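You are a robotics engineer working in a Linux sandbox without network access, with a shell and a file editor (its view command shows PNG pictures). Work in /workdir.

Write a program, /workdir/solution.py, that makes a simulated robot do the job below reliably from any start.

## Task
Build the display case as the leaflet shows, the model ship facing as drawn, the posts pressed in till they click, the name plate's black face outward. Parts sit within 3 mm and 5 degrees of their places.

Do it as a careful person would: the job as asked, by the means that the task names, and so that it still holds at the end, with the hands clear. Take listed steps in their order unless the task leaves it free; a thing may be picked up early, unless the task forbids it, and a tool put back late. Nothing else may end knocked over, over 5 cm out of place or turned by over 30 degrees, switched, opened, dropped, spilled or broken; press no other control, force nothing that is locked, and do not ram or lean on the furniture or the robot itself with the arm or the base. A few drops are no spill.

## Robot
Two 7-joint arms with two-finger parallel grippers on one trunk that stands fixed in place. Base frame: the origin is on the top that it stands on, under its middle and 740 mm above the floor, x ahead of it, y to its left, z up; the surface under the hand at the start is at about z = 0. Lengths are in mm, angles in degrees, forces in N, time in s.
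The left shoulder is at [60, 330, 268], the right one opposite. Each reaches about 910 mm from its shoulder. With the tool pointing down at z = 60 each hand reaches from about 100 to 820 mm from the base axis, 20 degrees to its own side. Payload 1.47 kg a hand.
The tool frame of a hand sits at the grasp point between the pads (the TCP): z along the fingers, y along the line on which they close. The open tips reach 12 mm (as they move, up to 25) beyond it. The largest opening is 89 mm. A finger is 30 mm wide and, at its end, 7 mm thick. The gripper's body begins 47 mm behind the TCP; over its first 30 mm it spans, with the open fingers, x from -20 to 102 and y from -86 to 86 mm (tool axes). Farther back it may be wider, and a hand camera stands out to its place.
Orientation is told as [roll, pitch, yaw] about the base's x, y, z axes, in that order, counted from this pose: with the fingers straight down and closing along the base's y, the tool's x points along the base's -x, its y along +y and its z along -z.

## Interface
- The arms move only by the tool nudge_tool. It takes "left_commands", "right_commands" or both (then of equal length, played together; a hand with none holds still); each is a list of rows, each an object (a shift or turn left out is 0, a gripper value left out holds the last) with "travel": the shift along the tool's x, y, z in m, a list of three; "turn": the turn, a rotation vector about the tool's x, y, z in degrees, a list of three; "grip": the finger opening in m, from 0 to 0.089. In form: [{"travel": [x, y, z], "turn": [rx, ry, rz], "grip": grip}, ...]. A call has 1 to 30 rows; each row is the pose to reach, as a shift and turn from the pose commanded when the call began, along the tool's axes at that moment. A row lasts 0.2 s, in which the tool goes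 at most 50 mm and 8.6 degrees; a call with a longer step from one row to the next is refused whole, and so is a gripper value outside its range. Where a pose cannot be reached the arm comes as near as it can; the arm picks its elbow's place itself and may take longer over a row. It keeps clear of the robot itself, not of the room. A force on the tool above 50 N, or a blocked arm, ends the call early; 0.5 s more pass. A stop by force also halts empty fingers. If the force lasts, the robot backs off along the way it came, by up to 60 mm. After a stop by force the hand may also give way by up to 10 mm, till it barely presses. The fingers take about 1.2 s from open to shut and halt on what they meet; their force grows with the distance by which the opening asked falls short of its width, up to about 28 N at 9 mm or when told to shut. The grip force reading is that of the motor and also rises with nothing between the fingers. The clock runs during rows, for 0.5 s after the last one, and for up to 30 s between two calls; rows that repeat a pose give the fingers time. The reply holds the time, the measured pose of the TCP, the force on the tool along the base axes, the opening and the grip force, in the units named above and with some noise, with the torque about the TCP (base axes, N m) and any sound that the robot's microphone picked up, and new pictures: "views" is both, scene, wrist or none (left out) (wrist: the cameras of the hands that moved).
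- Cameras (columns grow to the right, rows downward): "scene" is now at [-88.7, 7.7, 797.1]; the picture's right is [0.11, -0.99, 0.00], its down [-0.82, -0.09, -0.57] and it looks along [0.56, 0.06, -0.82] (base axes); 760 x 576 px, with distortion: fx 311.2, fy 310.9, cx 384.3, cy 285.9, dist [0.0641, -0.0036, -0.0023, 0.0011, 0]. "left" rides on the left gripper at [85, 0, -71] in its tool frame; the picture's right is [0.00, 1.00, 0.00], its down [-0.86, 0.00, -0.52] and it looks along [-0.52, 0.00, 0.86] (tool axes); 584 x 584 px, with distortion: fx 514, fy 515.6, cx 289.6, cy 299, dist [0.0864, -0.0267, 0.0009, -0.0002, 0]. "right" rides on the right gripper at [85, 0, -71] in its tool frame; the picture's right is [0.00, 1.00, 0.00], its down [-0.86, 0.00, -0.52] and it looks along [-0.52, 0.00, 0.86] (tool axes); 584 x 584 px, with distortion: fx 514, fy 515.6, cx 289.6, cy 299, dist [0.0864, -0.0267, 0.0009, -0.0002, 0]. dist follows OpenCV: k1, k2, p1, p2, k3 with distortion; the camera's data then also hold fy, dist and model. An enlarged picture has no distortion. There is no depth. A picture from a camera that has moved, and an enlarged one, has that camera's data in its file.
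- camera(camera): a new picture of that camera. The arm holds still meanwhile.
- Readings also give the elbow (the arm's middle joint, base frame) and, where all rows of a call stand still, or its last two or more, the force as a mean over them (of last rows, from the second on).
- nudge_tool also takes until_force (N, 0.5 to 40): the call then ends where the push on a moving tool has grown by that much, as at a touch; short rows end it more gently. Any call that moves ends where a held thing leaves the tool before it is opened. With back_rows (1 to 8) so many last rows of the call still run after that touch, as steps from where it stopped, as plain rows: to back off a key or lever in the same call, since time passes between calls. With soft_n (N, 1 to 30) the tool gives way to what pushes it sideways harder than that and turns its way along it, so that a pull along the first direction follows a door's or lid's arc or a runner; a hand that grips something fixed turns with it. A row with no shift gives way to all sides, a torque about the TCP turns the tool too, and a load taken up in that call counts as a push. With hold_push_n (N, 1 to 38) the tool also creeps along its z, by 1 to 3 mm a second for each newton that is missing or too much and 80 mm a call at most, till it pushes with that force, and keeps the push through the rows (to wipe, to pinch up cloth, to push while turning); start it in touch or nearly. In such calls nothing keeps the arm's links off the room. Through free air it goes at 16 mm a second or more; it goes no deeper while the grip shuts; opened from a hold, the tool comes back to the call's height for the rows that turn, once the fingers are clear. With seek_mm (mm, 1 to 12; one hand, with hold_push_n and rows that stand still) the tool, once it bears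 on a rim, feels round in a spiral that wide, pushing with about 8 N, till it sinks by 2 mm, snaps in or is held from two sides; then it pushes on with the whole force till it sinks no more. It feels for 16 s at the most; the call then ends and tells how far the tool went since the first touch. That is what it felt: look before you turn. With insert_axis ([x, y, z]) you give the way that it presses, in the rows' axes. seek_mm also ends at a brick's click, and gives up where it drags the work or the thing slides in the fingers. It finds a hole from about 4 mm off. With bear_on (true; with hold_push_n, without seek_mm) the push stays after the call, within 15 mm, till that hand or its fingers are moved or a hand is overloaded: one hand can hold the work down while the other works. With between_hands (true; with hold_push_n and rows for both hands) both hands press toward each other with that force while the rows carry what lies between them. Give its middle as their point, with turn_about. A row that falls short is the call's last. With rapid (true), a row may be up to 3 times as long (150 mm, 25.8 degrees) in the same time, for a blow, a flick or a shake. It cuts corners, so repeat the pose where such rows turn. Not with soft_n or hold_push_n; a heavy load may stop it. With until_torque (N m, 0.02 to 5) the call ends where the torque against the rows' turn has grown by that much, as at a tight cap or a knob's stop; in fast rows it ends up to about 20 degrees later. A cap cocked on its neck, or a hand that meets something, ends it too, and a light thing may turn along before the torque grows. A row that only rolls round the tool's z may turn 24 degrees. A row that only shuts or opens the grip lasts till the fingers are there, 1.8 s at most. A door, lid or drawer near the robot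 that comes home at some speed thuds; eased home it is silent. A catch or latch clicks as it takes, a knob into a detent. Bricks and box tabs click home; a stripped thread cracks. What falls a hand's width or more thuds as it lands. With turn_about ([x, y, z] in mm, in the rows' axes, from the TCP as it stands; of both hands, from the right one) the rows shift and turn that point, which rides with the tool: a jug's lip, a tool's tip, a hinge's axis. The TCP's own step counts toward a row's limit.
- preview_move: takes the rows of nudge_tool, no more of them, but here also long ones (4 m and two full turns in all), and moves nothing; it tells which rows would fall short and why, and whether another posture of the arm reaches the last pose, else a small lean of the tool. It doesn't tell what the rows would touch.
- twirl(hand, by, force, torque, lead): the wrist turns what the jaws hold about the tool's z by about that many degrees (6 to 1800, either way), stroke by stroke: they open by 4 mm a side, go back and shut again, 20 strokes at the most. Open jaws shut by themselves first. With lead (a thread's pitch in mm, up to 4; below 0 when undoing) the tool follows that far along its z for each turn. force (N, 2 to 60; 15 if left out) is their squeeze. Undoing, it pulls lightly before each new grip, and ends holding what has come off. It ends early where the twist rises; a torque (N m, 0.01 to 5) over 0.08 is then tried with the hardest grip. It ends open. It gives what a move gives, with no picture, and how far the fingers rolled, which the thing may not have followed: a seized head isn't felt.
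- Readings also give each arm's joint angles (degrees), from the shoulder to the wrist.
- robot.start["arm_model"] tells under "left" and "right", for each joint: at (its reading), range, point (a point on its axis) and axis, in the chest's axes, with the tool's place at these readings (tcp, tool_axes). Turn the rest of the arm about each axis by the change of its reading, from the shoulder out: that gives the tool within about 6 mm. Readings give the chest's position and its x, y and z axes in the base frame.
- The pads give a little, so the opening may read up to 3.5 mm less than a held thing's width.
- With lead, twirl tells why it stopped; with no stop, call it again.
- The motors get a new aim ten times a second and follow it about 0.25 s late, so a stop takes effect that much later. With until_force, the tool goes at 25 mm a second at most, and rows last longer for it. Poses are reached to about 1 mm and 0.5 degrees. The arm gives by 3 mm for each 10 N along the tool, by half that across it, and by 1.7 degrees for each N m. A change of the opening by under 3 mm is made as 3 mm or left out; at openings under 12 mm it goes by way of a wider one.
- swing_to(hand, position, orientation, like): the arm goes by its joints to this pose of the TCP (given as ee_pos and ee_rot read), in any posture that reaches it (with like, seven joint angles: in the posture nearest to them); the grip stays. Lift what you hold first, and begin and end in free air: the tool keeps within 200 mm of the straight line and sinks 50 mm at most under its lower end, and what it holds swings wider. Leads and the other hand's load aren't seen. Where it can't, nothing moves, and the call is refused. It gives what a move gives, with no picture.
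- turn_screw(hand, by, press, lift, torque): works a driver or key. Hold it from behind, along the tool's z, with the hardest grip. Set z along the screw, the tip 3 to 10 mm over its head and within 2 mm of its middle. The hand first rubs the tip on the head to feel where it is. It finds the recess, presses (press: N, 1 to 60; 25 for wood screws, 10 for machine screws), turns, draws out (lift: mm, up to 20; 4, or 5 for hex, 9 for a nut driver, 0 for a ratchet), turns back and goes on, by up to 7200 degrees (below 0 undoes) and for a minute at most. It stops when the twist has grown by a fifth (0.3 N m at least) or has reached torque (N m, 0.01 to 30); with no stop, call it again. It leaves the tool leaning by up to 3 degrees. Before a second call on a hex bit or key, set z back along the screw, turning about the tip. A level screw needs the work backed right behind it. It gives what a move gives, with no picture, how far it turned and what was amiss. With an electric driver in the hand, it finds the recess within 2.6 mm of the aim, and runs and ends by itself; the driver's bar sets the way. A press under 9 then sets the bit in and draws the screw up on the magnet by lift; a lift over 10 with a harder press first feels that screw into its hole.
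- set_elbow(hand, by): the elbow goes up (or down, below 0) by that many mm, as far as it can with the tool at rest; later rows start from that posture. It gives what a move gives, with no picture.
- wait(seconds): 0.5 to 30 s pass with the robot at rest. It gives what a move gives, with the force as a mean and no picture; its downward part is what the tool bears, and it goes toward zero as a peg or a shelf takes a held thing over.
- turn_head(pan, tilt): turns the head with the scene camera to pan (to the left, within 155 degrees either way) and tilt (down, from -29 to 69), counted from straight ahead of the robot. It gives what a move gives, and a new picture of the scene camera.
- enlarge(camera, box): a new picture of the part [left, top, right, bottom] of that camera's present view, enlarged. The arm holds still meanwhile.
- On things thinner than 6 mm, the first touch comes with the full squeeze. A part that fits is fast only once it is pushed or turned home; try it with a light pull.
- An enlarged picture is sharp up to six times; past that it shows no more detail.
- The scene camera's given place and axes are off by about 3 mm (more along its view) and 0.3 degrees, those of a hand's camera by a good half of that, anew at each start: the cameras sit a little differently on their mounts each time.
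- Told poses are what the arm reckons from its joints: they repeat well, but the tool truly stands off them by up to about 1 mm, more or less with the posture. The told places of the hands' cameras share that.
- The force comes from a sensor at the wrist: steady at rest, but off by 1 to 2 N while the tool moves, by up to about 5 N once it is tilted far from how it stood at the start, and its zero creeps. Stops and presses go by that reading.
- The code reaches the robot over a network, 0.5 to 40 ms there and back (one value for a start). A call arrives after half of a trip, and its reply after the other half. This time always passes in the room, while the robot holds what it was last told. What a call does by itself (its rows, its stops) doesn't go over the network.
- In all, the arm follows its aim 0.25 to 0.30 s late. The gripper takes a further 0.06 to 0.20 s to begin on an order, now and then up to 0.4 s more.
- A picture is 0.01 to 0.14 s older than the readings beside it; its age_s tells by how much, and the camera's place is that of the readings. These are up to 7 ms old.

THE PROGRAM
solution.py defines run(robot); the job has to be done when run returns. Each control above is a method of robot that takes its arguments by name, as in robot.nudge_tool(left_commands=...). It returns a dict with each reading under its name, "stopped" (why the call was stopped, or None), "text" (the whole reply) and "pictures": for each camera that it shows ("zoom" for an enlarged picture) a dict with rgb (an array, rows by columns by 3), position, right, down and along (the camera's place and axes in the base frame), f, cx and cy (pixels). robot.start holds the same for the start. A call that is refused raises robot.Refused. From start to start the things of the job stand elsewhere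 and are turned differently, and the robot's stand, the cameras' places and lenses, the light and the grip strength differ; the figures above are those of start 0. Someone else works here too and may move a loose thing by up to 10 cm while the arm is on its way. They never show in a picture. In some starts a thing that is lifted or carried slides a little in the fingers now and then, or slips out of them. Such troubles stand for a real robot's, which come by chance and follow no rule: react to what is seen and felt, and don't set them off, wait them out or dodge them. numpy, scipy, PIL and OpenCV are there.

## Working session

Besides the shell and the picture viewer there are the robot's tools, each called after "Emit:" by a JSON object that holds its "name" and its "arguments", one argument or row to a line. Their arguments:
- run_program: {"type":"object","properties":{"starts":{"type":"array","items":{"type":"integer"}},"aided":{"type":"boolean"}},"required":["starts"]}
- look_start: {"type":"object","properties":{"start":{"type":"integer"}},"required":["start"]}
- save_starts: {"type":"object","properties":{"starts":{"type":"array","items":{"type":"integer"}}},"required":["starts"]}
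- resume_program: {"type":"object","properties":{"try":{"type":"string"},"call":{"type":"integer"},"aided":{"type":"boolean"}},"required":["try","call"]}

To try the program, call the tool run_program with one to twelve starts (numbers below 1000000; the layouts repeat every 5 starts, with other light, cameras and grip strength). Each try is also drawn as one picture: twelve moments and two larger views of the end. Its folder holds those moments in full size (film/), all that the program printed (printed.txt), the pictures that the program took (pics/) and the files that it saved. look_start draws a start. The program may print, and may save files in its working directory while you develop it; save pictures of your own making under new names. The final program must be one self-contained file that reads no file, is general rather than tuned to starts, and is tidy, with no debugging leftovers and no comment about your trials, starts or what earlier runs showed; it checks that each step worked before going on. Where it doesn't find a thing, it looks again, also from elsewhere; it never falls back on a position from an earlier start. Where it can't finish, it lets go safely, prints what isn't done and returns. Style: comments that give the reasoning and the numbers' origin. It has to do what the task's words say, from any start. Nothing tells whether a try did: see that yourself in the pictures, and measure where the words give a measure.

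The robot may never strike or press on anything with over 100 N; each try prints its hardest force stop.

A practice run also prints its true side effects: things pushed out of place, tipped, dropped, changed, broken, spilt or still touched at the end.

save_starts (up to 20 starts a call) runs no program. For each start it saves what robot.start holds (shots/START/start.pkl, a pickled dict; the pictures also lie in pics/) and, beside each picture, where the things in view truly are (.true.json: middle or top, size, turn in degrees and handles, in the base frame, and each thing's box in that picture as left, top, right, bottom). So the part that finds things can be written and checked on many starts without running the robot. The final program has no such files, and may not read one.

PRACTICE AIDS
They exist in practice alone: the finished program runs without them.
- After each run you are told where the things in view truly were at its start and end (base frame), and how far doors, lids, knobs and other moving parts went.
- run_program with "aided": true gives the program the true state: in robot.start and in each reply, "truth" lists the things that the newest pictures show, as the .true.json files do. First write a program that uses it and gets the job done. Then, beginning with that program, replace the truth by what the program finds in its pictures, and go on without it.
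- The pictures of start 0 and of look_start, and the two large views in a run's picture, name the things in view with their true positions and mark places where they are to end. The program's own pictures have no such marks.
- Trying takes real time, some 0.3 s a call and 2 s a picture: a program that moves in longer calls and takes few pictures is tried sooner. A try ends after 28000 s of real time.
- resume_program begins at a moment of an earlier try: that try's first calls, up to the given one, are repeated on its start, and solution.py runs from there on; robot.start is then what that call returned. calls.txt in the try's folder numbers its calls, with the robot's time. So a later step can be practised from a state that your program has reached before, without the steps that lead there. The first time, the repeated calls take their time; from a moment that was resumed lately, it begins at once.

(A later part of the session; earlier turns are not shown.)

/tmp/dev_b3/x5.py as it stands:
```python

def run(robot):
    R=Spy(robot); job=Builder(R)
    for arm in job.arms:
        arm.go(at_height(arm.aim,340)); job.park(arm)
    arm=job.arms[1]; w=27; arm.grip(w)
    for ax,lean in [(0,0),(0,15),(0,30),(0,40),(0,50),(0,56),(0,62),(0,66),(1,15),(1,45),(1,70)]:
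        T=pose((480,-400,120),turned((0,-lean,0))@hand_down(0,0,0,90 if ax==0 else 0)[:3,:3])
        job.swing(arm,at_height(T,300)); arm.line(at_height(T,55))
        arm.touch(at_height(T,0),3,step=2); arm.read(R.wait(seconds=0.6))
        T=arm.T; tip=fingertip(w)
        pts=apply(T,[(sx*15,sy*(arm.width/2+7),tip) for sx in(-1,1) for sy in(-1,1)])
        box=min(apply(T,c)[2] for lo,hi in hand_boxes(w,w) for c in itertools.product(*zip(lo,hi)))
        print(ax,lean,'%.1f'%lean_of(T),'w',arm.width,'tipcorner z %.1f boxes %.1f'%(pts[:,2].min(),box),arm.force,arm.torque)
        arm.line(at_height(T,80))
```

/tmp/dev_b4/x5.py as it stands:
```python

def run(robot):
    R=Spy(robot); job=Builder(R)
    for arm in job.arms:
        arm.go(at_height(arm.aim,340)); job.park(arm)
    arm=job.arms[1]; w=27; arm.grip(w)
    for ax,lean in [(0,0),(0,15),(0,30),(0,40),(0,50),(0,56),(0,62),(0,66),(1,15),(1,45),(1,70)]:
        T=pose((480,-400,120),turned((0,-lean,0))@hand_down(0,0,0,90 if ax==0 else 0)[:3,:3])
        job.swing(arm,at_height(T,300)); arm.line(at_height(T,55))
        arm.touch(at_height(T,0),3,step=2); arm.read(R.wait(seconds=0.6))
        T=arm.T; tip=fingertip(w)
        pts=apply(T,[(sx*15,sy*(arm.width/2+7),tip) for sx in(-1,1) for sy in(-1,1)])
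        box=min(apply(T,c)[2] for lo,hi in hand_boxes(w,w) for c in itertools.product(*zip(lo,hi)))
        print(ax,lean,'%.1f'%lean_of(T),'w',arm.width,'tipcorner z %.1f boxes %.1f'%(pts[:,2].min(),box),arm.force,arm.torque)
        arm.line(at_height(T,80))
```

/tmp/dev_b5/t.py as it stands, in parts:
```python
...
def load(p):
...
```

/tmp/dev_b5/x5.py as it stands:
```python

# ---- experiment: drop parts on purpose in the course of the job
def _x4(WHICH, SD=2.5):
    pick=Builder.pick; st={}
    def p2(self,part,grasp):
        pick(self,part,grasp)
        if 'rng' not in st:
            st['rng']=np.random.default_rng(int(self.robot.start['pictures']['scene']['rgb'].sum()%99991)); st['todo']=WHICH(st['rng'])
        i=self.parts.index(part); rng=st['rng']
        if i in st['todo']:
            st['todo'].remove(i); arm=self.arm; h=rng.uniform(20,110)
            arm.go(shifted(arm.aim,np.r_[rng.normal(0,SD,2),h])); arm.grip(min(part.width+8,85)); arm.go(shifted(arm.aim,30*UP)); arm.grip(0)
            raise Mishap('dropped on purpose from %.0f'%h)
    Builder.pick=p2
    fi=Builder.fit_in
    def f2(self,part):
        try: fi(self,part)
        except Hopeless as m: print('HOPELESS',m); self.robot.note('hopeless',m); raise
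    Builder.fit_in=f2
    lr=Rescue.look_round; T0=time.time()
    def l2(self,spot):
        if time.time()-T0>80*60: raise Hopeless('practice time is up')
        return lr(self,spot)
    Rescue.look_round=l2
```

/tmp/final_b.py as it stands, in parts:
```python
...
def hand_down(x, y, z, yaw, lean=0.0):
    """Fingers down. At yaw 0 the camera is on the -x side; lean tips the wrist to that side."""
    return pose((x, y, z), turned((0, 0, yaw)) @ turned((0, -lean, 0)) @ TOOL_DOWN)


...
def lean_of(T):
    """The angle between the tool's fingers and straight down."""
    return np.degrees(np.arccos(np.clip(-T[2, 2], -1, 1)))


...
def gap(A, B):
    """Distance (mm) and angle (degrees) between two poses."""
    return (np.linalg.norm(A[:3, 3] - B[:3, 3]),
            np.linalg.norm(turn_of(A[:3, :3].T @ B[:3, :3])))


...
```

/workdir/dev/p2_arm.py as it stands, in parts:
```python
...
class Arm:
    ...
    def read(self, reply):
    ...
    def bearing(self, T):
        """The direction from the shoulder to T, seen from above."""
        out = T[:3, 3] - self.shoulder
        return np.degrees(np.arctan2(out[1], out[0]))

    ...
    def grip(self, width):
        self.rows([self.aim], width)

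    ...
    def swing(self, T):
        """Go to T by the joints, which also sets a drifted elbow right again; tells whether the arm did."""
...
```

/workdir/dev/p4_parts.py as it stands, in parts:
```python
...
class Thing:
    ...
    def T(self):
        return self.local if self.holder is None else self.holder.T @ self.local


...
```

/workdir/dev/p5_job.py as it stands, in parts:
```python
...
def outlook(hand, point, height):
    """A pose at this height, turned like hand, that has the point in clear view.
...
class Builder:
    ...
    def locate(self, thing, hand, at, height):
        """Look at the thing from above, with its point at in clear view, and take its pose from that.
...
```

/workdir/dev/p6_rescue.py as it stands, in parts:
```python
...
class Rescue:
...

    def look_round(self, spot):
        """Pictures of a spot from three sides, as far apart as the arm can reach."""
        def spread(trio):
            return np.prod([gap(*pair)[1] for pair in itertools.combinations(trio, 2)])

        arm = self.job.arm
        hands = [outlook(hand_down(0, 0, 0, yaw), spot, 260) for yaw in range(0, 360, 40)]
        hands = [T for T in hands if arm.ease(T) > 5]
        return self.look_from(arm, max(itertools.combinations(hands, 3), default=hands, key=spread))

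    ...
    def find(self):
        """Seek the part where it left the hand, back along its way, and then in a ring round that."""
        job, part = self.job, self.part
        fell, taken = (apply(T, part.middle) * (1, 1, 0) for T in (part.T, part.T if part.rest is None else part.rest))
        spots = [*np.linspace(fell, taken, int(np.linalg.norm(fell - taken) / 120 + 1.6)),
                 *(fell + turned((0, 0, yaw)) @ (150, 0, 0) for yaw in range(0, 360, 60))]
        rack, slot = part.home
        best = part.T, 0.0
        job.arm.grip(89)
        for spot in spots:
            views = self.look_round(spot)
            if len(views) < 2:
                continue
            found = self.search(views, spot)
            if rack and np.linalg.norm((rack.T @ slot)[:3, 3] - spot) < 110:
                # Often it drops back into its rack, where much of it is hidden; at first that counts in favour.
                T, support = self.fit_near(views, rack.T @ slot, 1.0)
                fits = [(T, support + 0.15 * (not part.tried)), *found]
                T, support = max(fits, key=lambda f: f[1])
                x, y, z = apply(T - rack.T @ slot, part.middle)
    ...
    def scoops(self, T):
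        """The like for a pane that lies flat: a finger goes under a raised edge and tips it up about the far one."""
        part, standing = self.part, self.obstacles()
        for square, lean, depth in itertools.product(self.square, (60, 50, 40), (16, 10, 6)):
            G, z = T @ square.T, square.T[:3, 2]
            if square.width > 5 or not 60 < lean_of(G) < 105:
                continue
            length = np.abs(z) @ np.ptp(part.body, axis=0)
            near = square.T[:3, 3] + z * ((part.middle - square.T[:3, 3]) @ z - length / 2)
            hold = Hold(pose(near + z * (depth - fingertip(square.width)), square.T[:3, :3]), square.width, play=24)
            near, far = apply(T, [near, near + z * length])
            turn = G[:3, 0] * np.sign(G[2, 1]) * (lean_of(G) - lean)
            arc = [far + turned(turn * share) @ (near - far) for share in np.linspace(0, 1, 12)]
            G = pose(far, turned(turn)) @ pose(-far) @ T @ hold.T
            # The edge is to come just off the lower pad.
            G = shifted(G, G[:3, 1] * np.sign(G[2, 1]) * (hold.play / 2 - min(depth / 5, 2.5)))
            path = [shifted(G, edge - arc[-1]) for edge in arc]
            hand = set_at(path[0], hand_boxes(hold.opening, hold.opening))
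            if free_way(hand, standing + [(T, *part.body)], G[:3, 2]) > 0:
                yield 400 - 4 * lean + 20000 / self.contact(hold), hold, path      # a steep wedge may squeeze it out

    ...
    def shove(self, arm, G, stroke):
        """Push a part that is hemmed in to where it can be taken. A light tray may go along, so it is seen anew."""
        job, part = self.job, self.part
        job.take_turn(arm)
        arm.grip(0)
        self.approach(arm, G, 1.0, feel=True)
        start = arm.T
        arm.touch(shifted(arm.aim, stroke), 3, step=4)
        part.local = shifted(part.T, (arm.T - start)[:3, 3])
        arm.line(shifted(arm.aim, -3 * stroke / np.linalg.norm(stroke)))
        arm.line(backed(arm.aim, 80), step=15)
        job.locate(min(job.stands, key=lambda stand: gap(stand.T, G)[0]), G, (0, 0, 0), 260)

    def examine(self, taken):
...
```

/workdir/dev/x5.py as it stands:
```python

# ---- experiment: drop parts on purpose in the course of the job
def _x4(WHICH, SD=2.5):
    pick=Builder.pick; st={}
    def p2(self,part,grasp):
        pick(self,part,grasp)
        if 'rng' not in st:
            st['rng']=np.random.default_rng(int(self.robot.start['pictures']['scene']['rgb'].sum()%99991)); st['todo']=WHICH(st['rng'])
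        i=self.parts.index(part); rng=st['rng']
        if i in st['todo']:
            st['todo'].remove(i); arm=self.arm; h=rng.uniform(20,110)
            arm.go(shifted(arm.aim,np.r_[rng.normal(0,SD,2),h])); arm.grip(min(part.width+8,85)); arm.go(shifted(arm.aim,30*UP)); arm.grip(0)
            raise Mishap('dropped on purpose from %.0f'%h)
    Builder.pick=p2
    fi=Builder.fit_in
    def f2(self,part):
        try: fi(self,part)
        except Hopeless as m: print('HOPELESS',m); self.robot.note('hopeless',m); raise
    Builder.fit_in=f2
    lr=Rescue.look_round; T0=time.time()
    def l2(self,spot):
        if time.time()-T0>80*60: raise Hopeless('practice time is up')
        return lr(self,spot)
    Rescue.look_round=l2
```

```bash
cd /workdir; dev/lg runs/033_start7 . 230 | awk '/^# pick star/{f=1} f' | grep -vE '^[0-9]+ (wait|camer)' | sed -E 's/ M=\[[^]]*\]//' | tail -n +12 | head -110
```

```text
213 l  n=1 [0.0,0.0,0.0] g=0.0 | p=[349.4,-101.2,86.1] r=[0.0,0.0,90.7] F=[0.9,0.0,-0.2] w=2.6 gf=21.2  
214 l  n=6 [-0.0,0.0,-20.0] | p=[348.9,-101.5,105.9] r=[0.1,0.0,90.7] F=[0.0,-0.1,-0.7] w=2.6 gf=21.4  
215 l  n=6 [0.4,0.8,-90.4] | p=[348.8,-101.9,197.0] r=[0.1,0.0,90.8] F=[-0.1,-0.1,-0.6] w=2.6 gf=20.9  
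216 l  n=1 [0.0,0.0,0.0] g=0.011 | p=[348.7,-102.0,196.9] r=[0.1,0.0,90.8] F=[0.0,-0.1,-0.2] w=10.9 gf=0.1  ['heard: thud']
217 l  n=1 [-0.0,0.0,-30.0] | p=[348.7,-102.1,227.0] r=[0.1,0.0,90.8] F=[-0.2,-0.3,-0.2] w=10.9 gf=0.1  
218 l  n=1 [0.0,0.0,0.0] g=0.0 | p=[348.8,-102.2,227.3] r=[0.1,0.0,90.8] F=[0.0,-0.4,-0.1] w=0.0 gf=19.8  
#  MISHAP dropped on purpose from 90
# recover star backdrop
219 l  n=1 [0.0,0.0,0.0] g=0.023 | p=[348.8,-102.2,227.2] r=[0.1,0.0,90.8] F=[-0.1,-0.1,-0.4] w=22.8 gf=0.0  
220 l  n=8 [0.2,-0.2,-60.5] | p=[348.9,-101.7,287.6] r=[0.0,0.1,90.8] F=[0.0,0.1,-0.2] w=22.8 gf=0.1  
# find star backdrop
221 l  n=1 [0.0,0.0,0.0] g=0.089 | p=[348.9,-101.7,287.2] r=[0.1,0.0,90.8] F=[0.1,0.1,-0.3] w=88.8 gf=0.1  
222 swing l {'hand': 'left'} | p=[311.2,-71.6,260.0] r=[0.0,0.2,-40.1] F=[0.2,-0.2,0.1] w=88.8 gf=0.0  
225 swing l {'hand': 'left'} | p=[339.9,-150.5,260.0] r=[-0.1,0.0,79.8] F=[-0.2,0.0,-0.2] w=88.8 gf=0.1  
228 swing l {'hand': 'left'} | p=[394.3,-86.0,260.0] r=[-0.1,0.1,-159.9] F=[0.0,-0.4,-0.2] w=88.8 gf=0.0  
#  hunt 0.63 mid [382.4,-94.8,48.4] z [0.25,0.0,0.97]; 0.62 mid [382.4,-94.8,48.3] z [0.25,0.0,0.97];
#  home? [2.4,5.0,-2.6,8.1,-2.9,-1.2] 0.11
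231 swing l {'hand': 'left'} | p=[359.8,-76.0,260.2] r=[-0.2,0.0,-39.9] F=[0.0,-0.2,0.1] w=88.8 gf=0.1  
234 swing l {'hand': 'left'} | p=[377.5,-123.8,260.5] r=[-0.1,0.0,80.1] F=[0.1,-0.2,-0.3] w=88.8 gf=0.1  
237 swing l {'hand': 'left'} | p=[409.8,-85.0,260.0] r=[-0.2,0.1,-160.2] F=[-0.3,-0.1,0.1] w=88.8 gf=0.0  
#  refit 6 2.5 [0.0,0.1,0.1,0.0,-0.1,0.1] 0.69
#  FOUND star backdrop  mid [382.3,-94.8,48.5] z [0.25,0.0,0.97] TRUE [383.0,-95.0,49.0] tilt 14
#  PLAN 561 right lean 81 w3  at [77.6,0.0,75.0] z [-1.0,0.0,-0.0] x [-0.0,0.0,1.0] area 156 scoop 1
# take_up star backdrop
240 swing l {'hand': 'left'} | p=[450.3,419.7,329.9] r=[-0.1,-0.2,179.8] F=[0.1,-0.2,0.0] w=88.8 gf=0.1  
241 r  n=1 [0.0,0.0,0.0] g=0.027 | p=[450.2,-420.2,329.8] r=[-0.1,-0.1,179.9] F=[0.1,-0.2,0.1] w=26.7 gf=0.0  
242 swing r {'hand': 'right'} | p=[331.1,17.3,300.1] r=[50.7,75.9,-178.6] F=[-1.1,1.9,2.6] w=26.7 gf=0.0  
243 r {'until_force': 6} n=21 [-201.8,-39.0,32.5] | p=[331.7,17.1,92.9] r=[48.8,75.8,179.5] F=[-0.8,2.2,2.4] w=26.7 gf=0.1  ['the right wrist leant on something,up to 17 N']
244 r {'until_force': 6} n=11 [0.0,-0.0,55.0] | p=[365.5,-24.6,82.8] r=[49.2,75.7,179.9] F=[-1.3,2.3,3.0] w=26.7 gf=0.1  ['the right wrist leant on something,up to 9 N']
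245 r {'until_force': 3} n=4 [-0.0,0.0,5.0] | p=[368.8,-28.3,82.0] r=[49.2,75.7,180.0] F=[-1.0,2.1,2.3] w=26.7 gf=0.1  
246 r  n=1 [0.0,0.0,0.0] g=0.0 | p=[368.7,-28.3,81.9] r=[49.5,75.7,-179.9] F=[-1.5,2.0,2.6] w=5.6 gf=22.9  
247 r {'until_force': 8} n=11 [0.0,75.3,-27.4] | p=[314.4,-39.8,108.4] r=[37.3,76.4,166.7] F=[-3.2,1.4,2.0] w=3.6 gf=20.9 stopped in row 11 (right hand): the arm was blocked (hand on something outside); the com
#  MISHAP the star backdrop does not tip up
# recover star backdrop
248 r  n=1 [0.0,0.0,0.0] g=0.023 | p=[314.9,-39.1,109.3] r=[36.1,76.4,166.1] F=[-1.0,1.8,2.6] w=22.8 gf=0.2  ['the right wrist leant on something,up to 6 N','hardest press of base,trunk or arm so far: 52 N']
249 r  n=8 [1.0,-0.1,-60.4] | p=[277.0,6.8,120.3] r=[36.7,76.3,167.2] F=[-1.3,2.4,2.9] w=22.8 gf=0.2  ['the right wrist leant on something,up to 6 N','hardest press of base,trunk or arm so far: 52 N']
250 r  n=8 [174.3,24.8,-34.1] | p=[277.0,6.7,299.6] r=[36.5,76.3,167.0] F=[-1.1,2.0,2.9] w=22.8 gf=0.1  ['hardest press of base,trunk or arm so far: 52 N']
251 swing r {'hand': 'right'} | p=[449.6,-420.1,330.1] r=[0.1,0.0,-179.8] F=[0.2,0.2,0.7] w=22.8 gf=0.1  ['hardest press of base,trunk or arm so far: 52 N']
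# find star backdrop
252 r  n=1 [0.0,0.0,0.0] g=0.089 | p=[449.8,-419.9,330.4] r=[0.2,0.0,-179.9] F=[0.3,0.1,0.3] w=88.8 gf=0.0  ['hardest press of base,trunk or arm so far: 52 N']
253 swing r {'hand': 'right'} | p=[344.6,-63.6,259.8] r=[-0.1,-0.2,-40.1] F=[0.0,0.3,0.5] w=88.8 gf=0.1  ['hardest press of base,trunk or arm so far: 52 N']
256 swing r {'hand': 'right'} | p=[428.8,-78.3,259.3] r=[-0.1,-0.2,-160.0] F=[0.1,0.4,0.5] w=88.8 gf=0.1  ['hardest press of base,trunk or arm so far: 52 N']
259 swing r {'hand': 'right'} | p=[373.9,-142.4,259.9] r=[-0.2,-0.1,80.1] F=[-0.1,0.5,0.4] w=88.8 gf=0.1  ['hardest press of base,trunk or arm so far: 52 N']
#  hunt 0.38 mid [325.8,-71.9,8.1] z [-0.99,-0.1,-0.12]; 0.34 mid [320.3,-72.6,6.2] z [0.99,-0.04,0.15];
#  home? [7.7,2.0,-0.8,1.3,-4.4,-2.0] 0.12
262 swing r {'hand': 'right'} | p=[495.5,-63.5,259.4] r=[-0.1,-0.1,-40.2] F=[-0.1,0.3,0.4] w=88.8 gf=0.0  ['hardest press of base,trunk or arm so far: 52 N']
265 swing r {'hand': 'right'} | p=[578.6,-78.1,259.7] r=[0.1,0.0,-160.3] F=[0.2,0.5,0.8] w=88.8 gf=0.1  ['hardest press of base,trunk or arm so far: 52 N']
268 swing r {'hand': 'right'} | p=[523.8,-142.9,260.1] r=[-0.2,0.0,80.2] F=[0.2,0.5,0.6] w=88.8 gf=0.0  ['hardest press of base,trunk or arm so far: 52 N']
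#  hunt 0.25 mid [495.2,-131.9,5.7] z [0.99,0.11,-0.02]; 0.25 mid [486.7,-52.4,5.7] z [0.99,0.14,-0.07];
271 swing r {'hand': 'right'} | p=[419.7,66.6,259.7] r=[0.1,-0.3,-40.0] F=[-0.1,0.3,0.5] w=88.8 gf=0.1  ['hardest press of base,trunk or arm so far: 52 N']
274 swing r {'hand': 'right'} | p=[503.5,52.2,259.9] r=[0.0,-0.1,-160.3] F=[-0.2,-0.2,0.3] w=88.8 gf=0.0  ['hardest press of base,trunk or arm so far: 52 N']
277 swing r {'hand': 'right'} | p=[448.5,-12.9,259.9] r=[-0.1,-0.1,79.7] F=[0.1,0.1,0.6] w=88.8 gf=0.0  ['hardest press of base,trunk or arm so far: 52 N']
#  hunt 0.32 mid [484.6,-50.7,8.4] z [0.99,0.12,-0.02]; 0.27 mid [486.1,-50.9,7.9] z [-0.99,-0.11,0.09];
280 swing r {'hand': 'right'} | p=[270.0,66.1,259.9] r=[0.1,0.1,-40.0] F=[-0.3,0.2,0.5] w=88.8 gf=0.2  ['hardest press of base,trunk or arm so far: 52 N']
283 swing r {'hand': 'right'} | p=[353.1,51.8,259.6] r=[-0.2,-0.2,-159.8] F=[0.1,0.1,0.6] w=88.8 gf=0.1  ['hardest press of base,trunk or arm so far: 52 N']
286 swing r {'hand': 'right'} | p=[298.7,-12.6,260.1] r=[0.0,0.0,80.1] F=[0.1,0.5,0.6] w=88.8 gf=0.1  ['hardest press of base,trunk or arm so far: 52 N']
#  hunt 0.37 mid [325.9,-71.8,10.8] z [0.99,0.09,0.1]; 0.36 mid [341.1,-57.6,8.5] z [-0.12,0.99,0.01];
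289 swing r {'hand': 'right'} | p=[195.2,-63.7,259.8] r=[0.1,0.1,-40.0] F=[-0.1,0.4,0.2] w=88.8 gf=0.1  ['hardest press of base,trunk or arm so far: 52 N']
292 swing r {'hand': 'right'} | p=[278.0,-78.4,259.9] r=[0.0,0.1,-160.1] F=[0.0,0.7,0.3] w=88.8 gf=0.0  ['hardest press of base,trunk or arm so far: 52 N']
295 swing r {'hand': 'right'} | p=[223.8,-142.7,260.0] r=[-0.2,-0.1,79.8] F=[0.0,0.2,0.2] w=88.8 gf=0.1  ['hardest press of base,trunk or arm so far: 52 N']
#  hunt 0.39 mid [305.3,-113.0,16.2] z [0.95,0.12,0.28]; 0.38 mid [325.4,-73.0,5.5] z [0.99,0.12,-0.0];
298 swing r {'hand': 'right'} | p=[269.9,-193.5,259.6] r=[0.0,0.1,-40.0] F=[0.2,0.0,0.1] w=88.8 gf=0.0  ['hardest press of base,trunk or arm so far: 52 N']
301 swing r {'hand': 'right'} | p=[331.6,-182.7,259.9] r=[-0.1,0.3,-120.2] F=[0.2,0.1,0.4] w=88.8 gf=0.1  ['hardest press of base,trunk or arm so far: 52 N']
304 swing r {'hand': 'right'} | p=[331.5,-267.3,260.2] r=[-0.2,-0.1,120.1] F=[0.1,0.6,0.2] w=88.8 gf=0.1  ['hardest press of base,trunk or arm so far: 52 N']
#  hunt 0.40 mid [309.9,-125.4,15.0] z [0.11,-0.99,0.06]; 0.33 mid [334.7,-151.5,9.7] z [0.96,0.18,0.22];
307 swing r {'hand': 'right'} | p=[420.0,-193.3,260.0] r=[-0.2,-0.2,-40.2] F=[0.0,0.2,0.3] w=88.8 gf=0.0  ['hardest press of base,trunk or arm so far: 52 N']
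310 swing r {'hand': 'right'} | p=[502.8,-208.0,260.2] r=[-0.2,-0.1,-159.8] F=[0.2,-0.2,0.1] w=88.8 gf=0.1  ['hardest press of base,trunk or arm so far: 52 N']
313 swing r {'hand': 'right'} | p=[449.3,-272.7,259.8] r=[0.0,0.0,79.9] F=[-0.1,0.5,0.1] w=88.8 gf=0.1  ['hardest press of base,trunk or arm so far: 52 N']
#  hunt 0.32 mid [495.1,-131.9,7.5] z [0.99,0.12,-0.01]; 0.28 mid [483.3,-147.0,8.8] z [0.12,-0.99,-0.01];
# hopeless the star backdrop is not to be found
#  MISHAP the star backdrop is not to be found
# give_up
316 swing l {'hand': 'left'} | p=[450.4,419.6,329.9] r=[-0.1,-0.2,179.8] F=[0.1,-0.4,-0.2] w=88.8 gf=0.0  ['hardest press of base,trunk or arm so far: 52 N']
317 swing r {'hand': 'right'} | p=[450.2,-419.9,330.1] r=[0.0,-0.1,180.0] F=[-0.1,0.3,0.0] w=88.8 gf=0.1  ['hardest press of base,trunk or arm so far: 52 N']
#  cpu 358
```

```bash
cd /workdir; python3 - <<'E'
def sub(f,a,b):
    s=open(f).read(); assert s.count(a)==1,(f,a,s.count(a)); open(f,'w').write(s.replace(a,b))
R='dev/p6_rescue.py'
sub(R,'''            if square.width > 5 or not 60 < lean_of(G) < 105:''','''            if square.width > 5 or abs(G[2, 1]) < 0.8 or not 60 < lean_of(G) < 105:''')
sub(R,'''        """Push a part that is hemmed in to where it can be taken. A light tray may go along, so it is seen anew."""''','''        """Push a part that is hemmed in to where it can be taken."""''')
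sub(R,'''        job.locate(min(job.stands, key=lambda stand: gap(stand.T, G)[0]), G, (0, 0, 0), 260)
''','')
sub(R,'''        job.arm.grip(89)
        for spot in spots:''','''        job.arm.grip(89)
        with contextlib.suppress(Mishap):
            self.see_stand()
        for spot in spots:''')
sub(R,'''    def look_round(self, spot):''','''    def see_stand(self):
        """A light tray goes along with any push, so the stand that is nearest to the part is seen anew."""
        job = self.job
        stand = min(job.stands, key=lambda stand: gap(stand.T, self.part.T)[0])
        hand = hand_down(0, 0, 0, job.arm.bearing(stand.T) + 180)
        job.swing(job.arm, outlook(hand, stand.T[:3, 3], 260))
        job.locate(stand, hand, (0, 0, 0), 260)

    def look_round(self, spot):''')
E
dev/mk final; python3 /tmp/unused.py; awk 'length>120' dev/p[1-6]*.py; ls runs/033_start9/film; python3 - <<'E'
import pickle,glob
for run in ('033_start9','031_start10'):
  for f in sorted(glob.glob(f'/workdir/runs/{run}/v*.pk'))[-2:]:
    p=pickle.load(open(f,'rb')); print(f[-22:],p['tag'],[(t['centre'],t['tilt']) for t in p['truth'] if 'narrow' in t['name']])
E
```

```text
unused local eye in plinth_marks
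00_0s.png
01_20s.png
02_44s.png
03_94s.png
04_134s.png
05_208s.png
06_291s.png
07_452s.png
08_539s.png
09_668s.png
10_802s.png
11_980s.png
uns/033_start9/v533.pk insert name plate [([386.0, 55.0, 67.0], 0), ([393.0, -69.0, 67.0], 0)]
uns/033_start9/v537.pk inspect name plate [([386.0, 55.0, 67.0], 0), ([393.0, -69.0, 67.0], 0)]
ns/031_start10/v555.pk carry name plate [([427.0, 69.0, 67.0], 0), ([437.0, -54.0, 67.0], 0)]
ns/031_start10/v561.pk inspect name plate [([427.0, 69.0, 67.0], 0), ([437.0, -54.0, 67.0], 0)]
```

View /workdir/runs/033_start9/film.png

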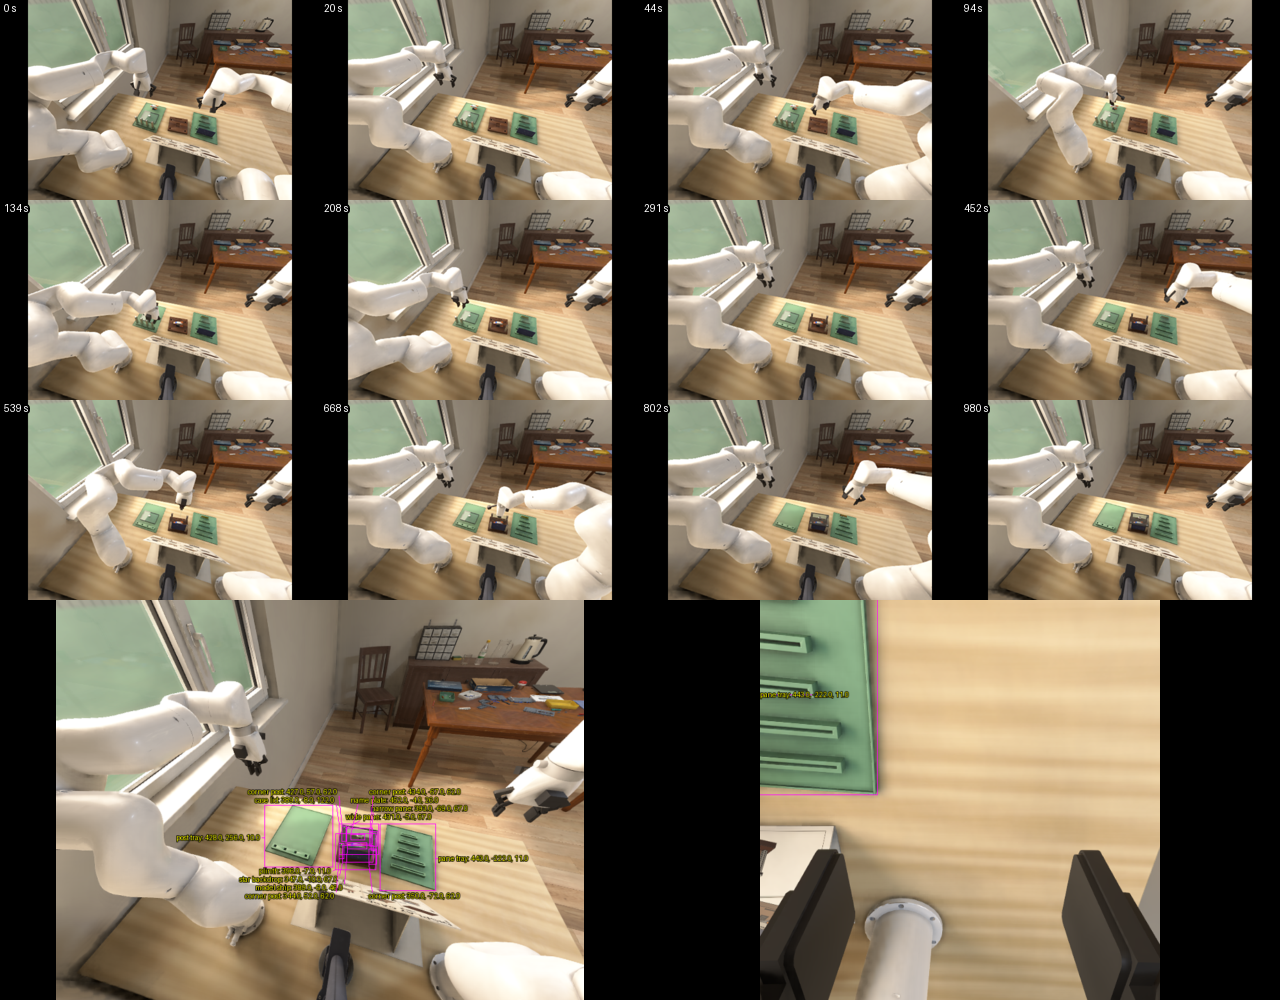

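```bash
cd /workdir; cp solution.py /tmp/final_c.py; dev/mk; cat dev/x5.py >> solution.py; echo '_x4(lambda r: [r.choice([0,0,9,9,2,4]),5,8,r.choice([6,7,10])],1.5)' >> solution.py; sed -i 's/80\*60/50*60/' solution.py
```

```text
(no output)
```

Emit:
{"name": "run_program", "arguments": {
  "starts": [7,13,14,15,16,17],
  "aided": true
}}

```text
start 7: the program ran to its end; ended at 1830 s after 720 calls; force stops 0; side effects: none; picture: runs/034_start7/film.png
truly, at the start (base frame, mm): plinth middle [447.0, 121.0, 11.0], turned 74.0 degrees; star backdrop middle [350.0, -102.0, 53.0], turned 91.0 degrees; wide pane middle [393.0, -102.0, 53.0], turned 91.0 degrees; narrow pane middle [436.0, -101.0, 53.0], turned 91.0 degrees; narrow pane middle [479.0, -101.0, 53.0], turned 91.0 degrees; name plate middle [522.0, -100.0, 20.0], turned 91.0 degrees; model ship middle [526.0, 362.0, 35.0], turned 89.0 degrees; case lid middle [418.0, 362.0, 20.0], turned 89.0 degrees; corner post middle [322.0, 291.0, 60.0], turned 89.0 degrees; corner post middle [322.0, 339.0, 60.0], turned 89.0 degrees; corner post middle [323.0, 387.0, 60.0], turned 89.0 degrees; corner post middle [323.0, 435.0, 60.0], turned 89.0 degrees; post tray middle [434.0, 362.0, 10.0], turned 89.0 degrees; pane tray middle [435.0, -101.0, 11.0], turned 91.0 degrees; display case leaflet middle [165.0, -9.0, 133.0], turned 90.0 degrees
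truly, at the end (base frame, mm): plinth middle [447.0, 121.0, 11.0], turned 74.0 degrees; star backdrop middle [400.0, 135.0, 67.0], turned 74.0 degrees; wide pane middle [481.0, 111.0, 67.0], turned -106.0 degrees; narrow pane middle [457.0, 182.0, 67.0], turned -16.0 degrees; narrow pane middle [423.0, 64.0, 67.0], turned -16.0 degrees; name plate middle [501.0, 106.0, 26.0], turned 74.0 degrees; model ship middle [441.0, 124.0, 46.0], turned 74.0 degrees; case lid middle [440.0, 123.0, 122.0], turned 74.0 degrees; corner post middle [383.0, 75.0, 62.0], turned 74.0 degrees; corner post middle [417.0, 194.0, 62.0], turned 164.0 degrees; corner post middle [463.0, 52.0, 62.0], turned 74.0 degrees; corner post middle [498.0, 171.0, 62.0], turned 74.0 degrees; post tray middle [434.0, 362.0, 10.0], turned 89.0 degrees
post: dropped on purpose from 72
star backdrop: dropped on purpose from 59
narrow pane: dropped on purpose from 50
wide pane: dropped on purpose from 61

start 13: the program ran to its end; ended at 1412 s after 713 calls; force stops 0; side effects: none; picture: runs/034_start13/film.png
truly, at the start (base frame, mm): plinth middle [408.0, 36.0, 11.0], turned 96.0 degrees; star backdrop middle [361.0, -203.0, 53.0], turned 88.0 degrees; wide pane middle [404.0, -205.0, 53.0], turned 88.0 degrees; narrow pane middle [447.0, -207.0, 53.0], turned 88.0 degrees; narrow pane middle [490.0, -209.0, 53.0], turned 88.0 degrees; name plate middle [533.0, -210.0, 20.0], turned 88.0 degrees; model ship middle [546.0, 263.0, 35.0], turned 89.0 degrees; case lid middle [438.0, 263.0, 20.0], turned 89.0 degrees; corner post middle [341.0, 192.0, 60.0], turned 89.0 degrees; corner post middle [341.0, 240.0, 60.0], turned 89.0 degrees; corner post middle [342.0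, 288.0, 60.0], turned 89.0 degrees; corner post middle [342.0, 336.0, 60.0], turned 89.0 degrees; pane tray middle [446.0, -207.0, 11.0], turned 88.0 degrees; display case leaflet middle [178.0, 38.0, 133.0], turned 95.0 degrees; post tray middle [454.0, 263.0, 10.0], turned 89.0 degrees
truly, at the end (base frame, mm): plinth middle [409.0, 36.0, 11.0], turned 97.0 degrees; star backdrop middle [360.0, 30.0, 67.0], turned 97.0 degrees; wide pane middle [444.0, 40.0, 67.0], turned 97.0 degrees; narrow pane middle [394.0, 96.0, 67.0], turned 7.0 degrees; narrow pane middle [410.0, -27.0, 67.0], turned -173.0 degrees; name plate middle [464.0, 43.0, 26.0], turned 97.0 degrees; model ship middle [402.0, 36.0, 46.0], turned 97.0 degrees; case lid middle [402.0, 35.0, 122.0], turned 97.0 degrees; corner post middle [368.0, -32.0, 62.0], turned 7.0 degrees; corner post middle [352.0, 91.0, 62.0], turned 7.0 degrees; corner post middle [451.0, -21.0, 62.0], turned 7.0 degrees; corner post middle [436.0, 102.0, 62.0], turned 97.0 degrees; post tray middle [453.0, 263.0, 10.0], turned 89.0 degrees; pane tray middle [446.0, -207.0, 11.0], turned 88.0 degrees
star backdrop: dropped on purpose from 106
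narrow pane: dropped on purpose from 91
narrow pane: the narrow pane stops 98 mm over its seat
narrow pane: the narrow pane stops 92 mm over its seat
narrow pane: the narrow pane stops 91 mm over its seat
narrow pane: the narrow pane stops 92 mm over its seat
wide pane: dropped on purpose from 91
lid: dropped on purpose from 23

start 14: the program ran to its end; ended at 1222 s after 640 calls; force stops 0; side effects: none; picture: runs/034_start14/film.png
truly, at the start (base frame, mm): plinth middle [395.0, -6.0, 11.0], turned 93.0 degrees; star backdrop middle [359.0, -216.0, 53.0], turned 86.0 degrees; wide pane middle [401.0, -219.0, 53.0], turned 86.0 degrees; narrow pane middle [444.0, -222.0, 53.0], turned 86.0 degrees; narrow pane middle [487.0, -225.0, 53.0], turned 86.0 degrees; name plate middle [530.0, -228.0, 20.0], turned 86.0 degrees; model ship middle [520.0, 249.0, 35.0], turned 85.0 degrees; case lid middle [412.0, 257.0, 20.0], turned 85.0 degrees; corner post middle [311.0, 193.0, 60.0], turned 85.0 degrees; corner post middle [315.0, 241.0, 60.0], turned 85.0 degrees; corner post middle [319.0, 289.0, 60.0], turned 85.0 degrees; corner post middle [322.0, 337.0, 60.0], turned 85.0 degrees; post tray middle [428.0, 256.0, 10.0], turned 85.0 degrees; pane tray middle [443.0, -222.0, 11.0], turned 86.0 degrees; display case leaflet middle [164.0, -40.0, 133.0], turned 90.0 degrees
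truly, at the end (base frame, mm): plinth middle [395.0, -7.0, 11.0], turned 93.0 degrees; star backdrop middle [347.0, -10.0, 67.0], turned 93.0 degrees; wide pane middle [430.0, -5.0, 67.0], turned 93.0 degrees; narrow pane middle [386.0, 54.0, 67.0], turned 3.0 degrees; narrow pane middle [391.0, -69.0, 67.0], turned 3.0 degrees; name plate middle [451.0, -4.0, 26.0], turned 93.0 degrees; model ship middle [388.0, -6.0, 46.0], turned 93.0 degrees; case lid middle [389.0, -8.0, 122.0], turned 93.0 degrees; corner post middle [350.0, -71.0, 62.0], turned 3.0 degrees; corner post middle [343.0, 52.0, 62.0], turned 3.0 degrees; corner post middle [433.0, -67.0, 62.0], turned 3.0 degrees; corner post middle [427.0, 57.0, 62.0], turned 93.0 degrees; post tray middle [428.0, 256.0, 10.0], turned 85.0 degrees; pane tray middle [442.0, -222.0, 11.0], turned 86.0 degrees
star backdrop: dropped on purpose from 32
wide pane: dropped on purpose from 37
lid: dropped on purpose from 102
name plate: dropped on purpose from 65

start 15: the program ran to its end; ended at 1529 s after 568 calls; force stops 0; side effects: none; picture: runs/034_start15/film.png
truly, at the start (base frame, mm): plinth middle [438.0, 8.0, 11.0], turned 95.0 degrees; star backdrop middle [359.0, -219.0, 53.0], turned 93.0 degrees; wide pane middle [402.0, -216.0, 53.0], turned 93.0 degrees; narrow pane middle [445.0, -214.0, 53.0], turned 93.0 degrees; narrow pane middle [488.0, -212.0, 53.0], turned 93.0 degrees; name plate middle [531.0, -210.0, 20.0], turned 93.0 degrees; model ship middle [546.0, 260.0, 35.0], turned 87.0 degrees; case lid middle [438.0, 265.0, 20.0], turned 87.0 degrees; corner post middle [338.0, 199.0, 60.0], turned 87.0 degrees; corner post middle [340.0, 247.0, 60.0],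 turned 87.0 degrees; corner post middle [343.0, 295.0, 60.0], turned 87.0 degrees; corner post middle [346.0, 343.0, 60.0], turned 87.0 degrees; pane tray middle [444.0, -214.0, 11.0], turned 93.0 degrees; display case leaflet middle [188.0, 60.0, 133.0], turned 90.0 degrees; post tray middle [454.0, 264.0, 10.0], turned 87.0 degrees
truly, at the end (base frame, mm): plinth middle [439.0, 9.0, 11.0], turned 95.0 degrees; star backdrop middle [282.0, -298.0, 6.0], turned 89.0 degrees; wide pane middle [402.0, -216.0, 53.0], turned 93.0 degrees; narrow pane middle [445.0, -214.0, 53.0], turned 93.0 degrees; narrow pane middle [488.0, -212.0, 53.0], turned 93.0 degrees; name plate middle [531.0, -210.0, 20.0], turned 93.0 degrees; model ship middle [432.0, 10.0, 46.0], turned 95.0 degrees; case lid middle [438.0, 268.0, 20.0], turned 86.0 degrees; corner post middle [395.0, -57.0, 62.0], turned 5.0 degrees; corner post middle [385.0, 67.0, 62.0], turned 95.0 degrees; corner post middle [479.0, -50.0, 62.0], turned 5.0 degrees; corner post middle [469.0, 73.0, 62.0], turned 5.0 degrees; post tray middle [454.0, 271.0, 10.0], turned 86.0 degrees; pane tray middle [444.0, -214.0, 11.0], turned 93.0 degrees
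ship: the ship is not where it was
post: dropped on purpose from 62
post: the fingers closed to 0.0 mm, not on the post
post: the fingers closed to 0.0 mm, not on the post
star backdrop: dropped on purpose from 79
star backdrop: the fingers closed to 0.0 mm, not on the star backdrop
HOPELESS the star backdrop lies where the fingers cannot get hold of it
star backdrop: the star backdrop lies where the fingers cannot get hold of it
Stopped: the star backdrop lies where the fingers cannot get hold of it
Not done: star backdrop, narrow pane, narrow pane, wide pane, lid, name plate

start 16: the program ran to its end; ended at 1340 s after 689 calls; force stops 0; side effects: none; picture: runs/034_start16/film.png
truly, at the start (base frame, mm): plinth middle [480.0, 190.0, 11.0], turned 42.0 degrees; star backdrop middle [194.0, 50.0, 53.0], turned 56.0 degrees; wide pane middle [230.0, 26.0, 53.0], turned 56.0 degrees; narrow pane middle [265.0, 2.0, 53.0], turned 56.0 degrees; narrow pane middle [301.0, -22.0, 53.0], turned 56.0 degrees; name plate middle [337.0, -46.0, 20.0], turned 56.0 degrees; model ship middle [699.0, 302.0, 35.0], turned 48.0 degrees; case lid middle [619.0, 373.0, 20.0], turned 48.0 degrees; corner post middle [499.0, 384.0, 60.0], turned 48.0 degrees; corner post middle [531.0, 420.0, 60.0], turned 48.0 degrees; corner post middle [564.0, 456.0, 60.0], turned 48.0 degrees; corner post middle [596.0, 491.0, 60.0], turned 48.0 degrees; display case leaflet middle [322.0, 489.0, 133.0], turned 55.0 degrees; post tray middle [630.0, 363.0, 10.0], turned 48.0 degrees; pane tray middle [265.0, 2.0, 11.0], turned 56.0 degrees
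truly, at the end (base frame, mm): plinth middle [480.0, 190.0, 11.0], turned 42.0 degrees; star backdrop middle [448.0, 226.0, 67.0], turned -138.0 degrees; wide pane middle [504.0, 164.0, 67.0], turned 42.0 degrees; narrow pane middle [522.0, 236.0, 67.0], turned 132.0 degrees; narrow pane middle [429.0, 153.0, 67.0], turned -48.0 degrees; name plate middle [517.0, 148.0, 26.0], turned 42.0 degrees; model ship middle [476.0, 195.0, 46.0], turned 42.0 degrees; case lid middle [476.0, 195.0, 122.0], turned 42.0 degrees; corner post middle [401.0, 185.0, 62.0], turned 42.0 degrees; corner post middle [494.0, 267.0, 62.0], turned 42.0 degrees; corner post middle [457.0, 122.0, 62.0], turned 42.0 degrees; corner post middle [550.0, 205.0, 62.0], turned 42.0 degrees; display case leaflet middle [322.0, 489.0, 133.0], turned 55.0 degrees; post tray middle [630.0, 363.0, 10.0], turned 48.0 degrees
star backdrop: dropped on purpose from 41
star backdrop: the hand met something on the way to the star backdrop
narrow pane: dropped on purpose from 27
wide pane: dropped on purpose from 42
lid: dropped on purpose from 75

start 17: the program ran to its end; ended at 1761 s after 823 calls; force stops 0; side effects: none; picture: runs/034_start17/film.png
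truly, at the start (base frame, mm): plinth middle [447.0, 121.0, 11.0], turned 74.0 degrees; star backdrop middle [350.0, -102.0, 53.0], turned 91.0 degrees; wide pane middle [393.0, -102.0, 53.0], turned 91.0 degrees; narrow pane middle [436.0, -101.0, 53.0], turned 91.0 degrees; narrow pane middle [479.0, -101.0, 53.0], turned 91.0 degrees; name plate middle [522.0, -100.0, 20.0], turned 91.0 degrees; model ship middle [526.0, 363.0, 35.0], turned 89.0 degrees; case lid middle [418.0, 363.0, 20.0], turned 89.0 degrees; corner post middle [322.0, 292.0, 60.0], turned 89.0 degrees; corner post middle [322.0, 340.0, 60.0], turned 89.0 degrees; corner post middle [323.0, 388.0, 60.0], turned 89.0 degrees; corner post middle [323.0, 435.0, 60.0], turned 89.0 degrees; pane tray middle [435.0, -101.0, 11.0], turned 91.0 degrees; post tray middle [434.0, 362.0, 10.0], turned 89.0 degrees; display case leaflet middle [165.0, -9.0, 133.0], turned 90.0 degrees
truly, at the end (base frame, mm): plinth middle [447.0, 121.0, 11.0], turned 74.0 degrees; star backdrop middle [400.0, 134.0, 67.0], turned 74.0 degrees; wide pane middle [481.0, 111.0, 67.0], turned 74.0 degrees; narrow pane middle [458.0, 182.0, 67.0], turned -16.0 degrees; narrow pane middle [423.0, 63.0, 67.0], turned -16.0 degrees; name plate middle [501.0, 105.0, 26.0], turned 74.0 degrees; model ship middle [441.0, 124.0, 46.0], turned 74.0 degrees; case lid middle [441.0, 123.0, 122.0], turned 74.0 degrees; corner post middle [383.0, 75.0, 62.0], turned 74.0 degrees; corner post middle [417.0, 194.0, 62.0], turned 74.0 degrees; corner post middle [464.0, 52.0, 62.0], turned 74.0 degrees; corner post middle [497.0, 171.0, 62.0], turned 74.0 degrees; post tray middle [434.0, 362.0, 10.0], turned 89.0 degrees
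star backdrop: dropped on purpose from 106
star backdrop: the left hand met something on the way to the star backdrop
star backdrop: the left hand met something on the way to the star backdrop
wide pane: dropped on purpose from 79
lid: dropped on purpose from 51
name plate: dropped on purpose from 40
```

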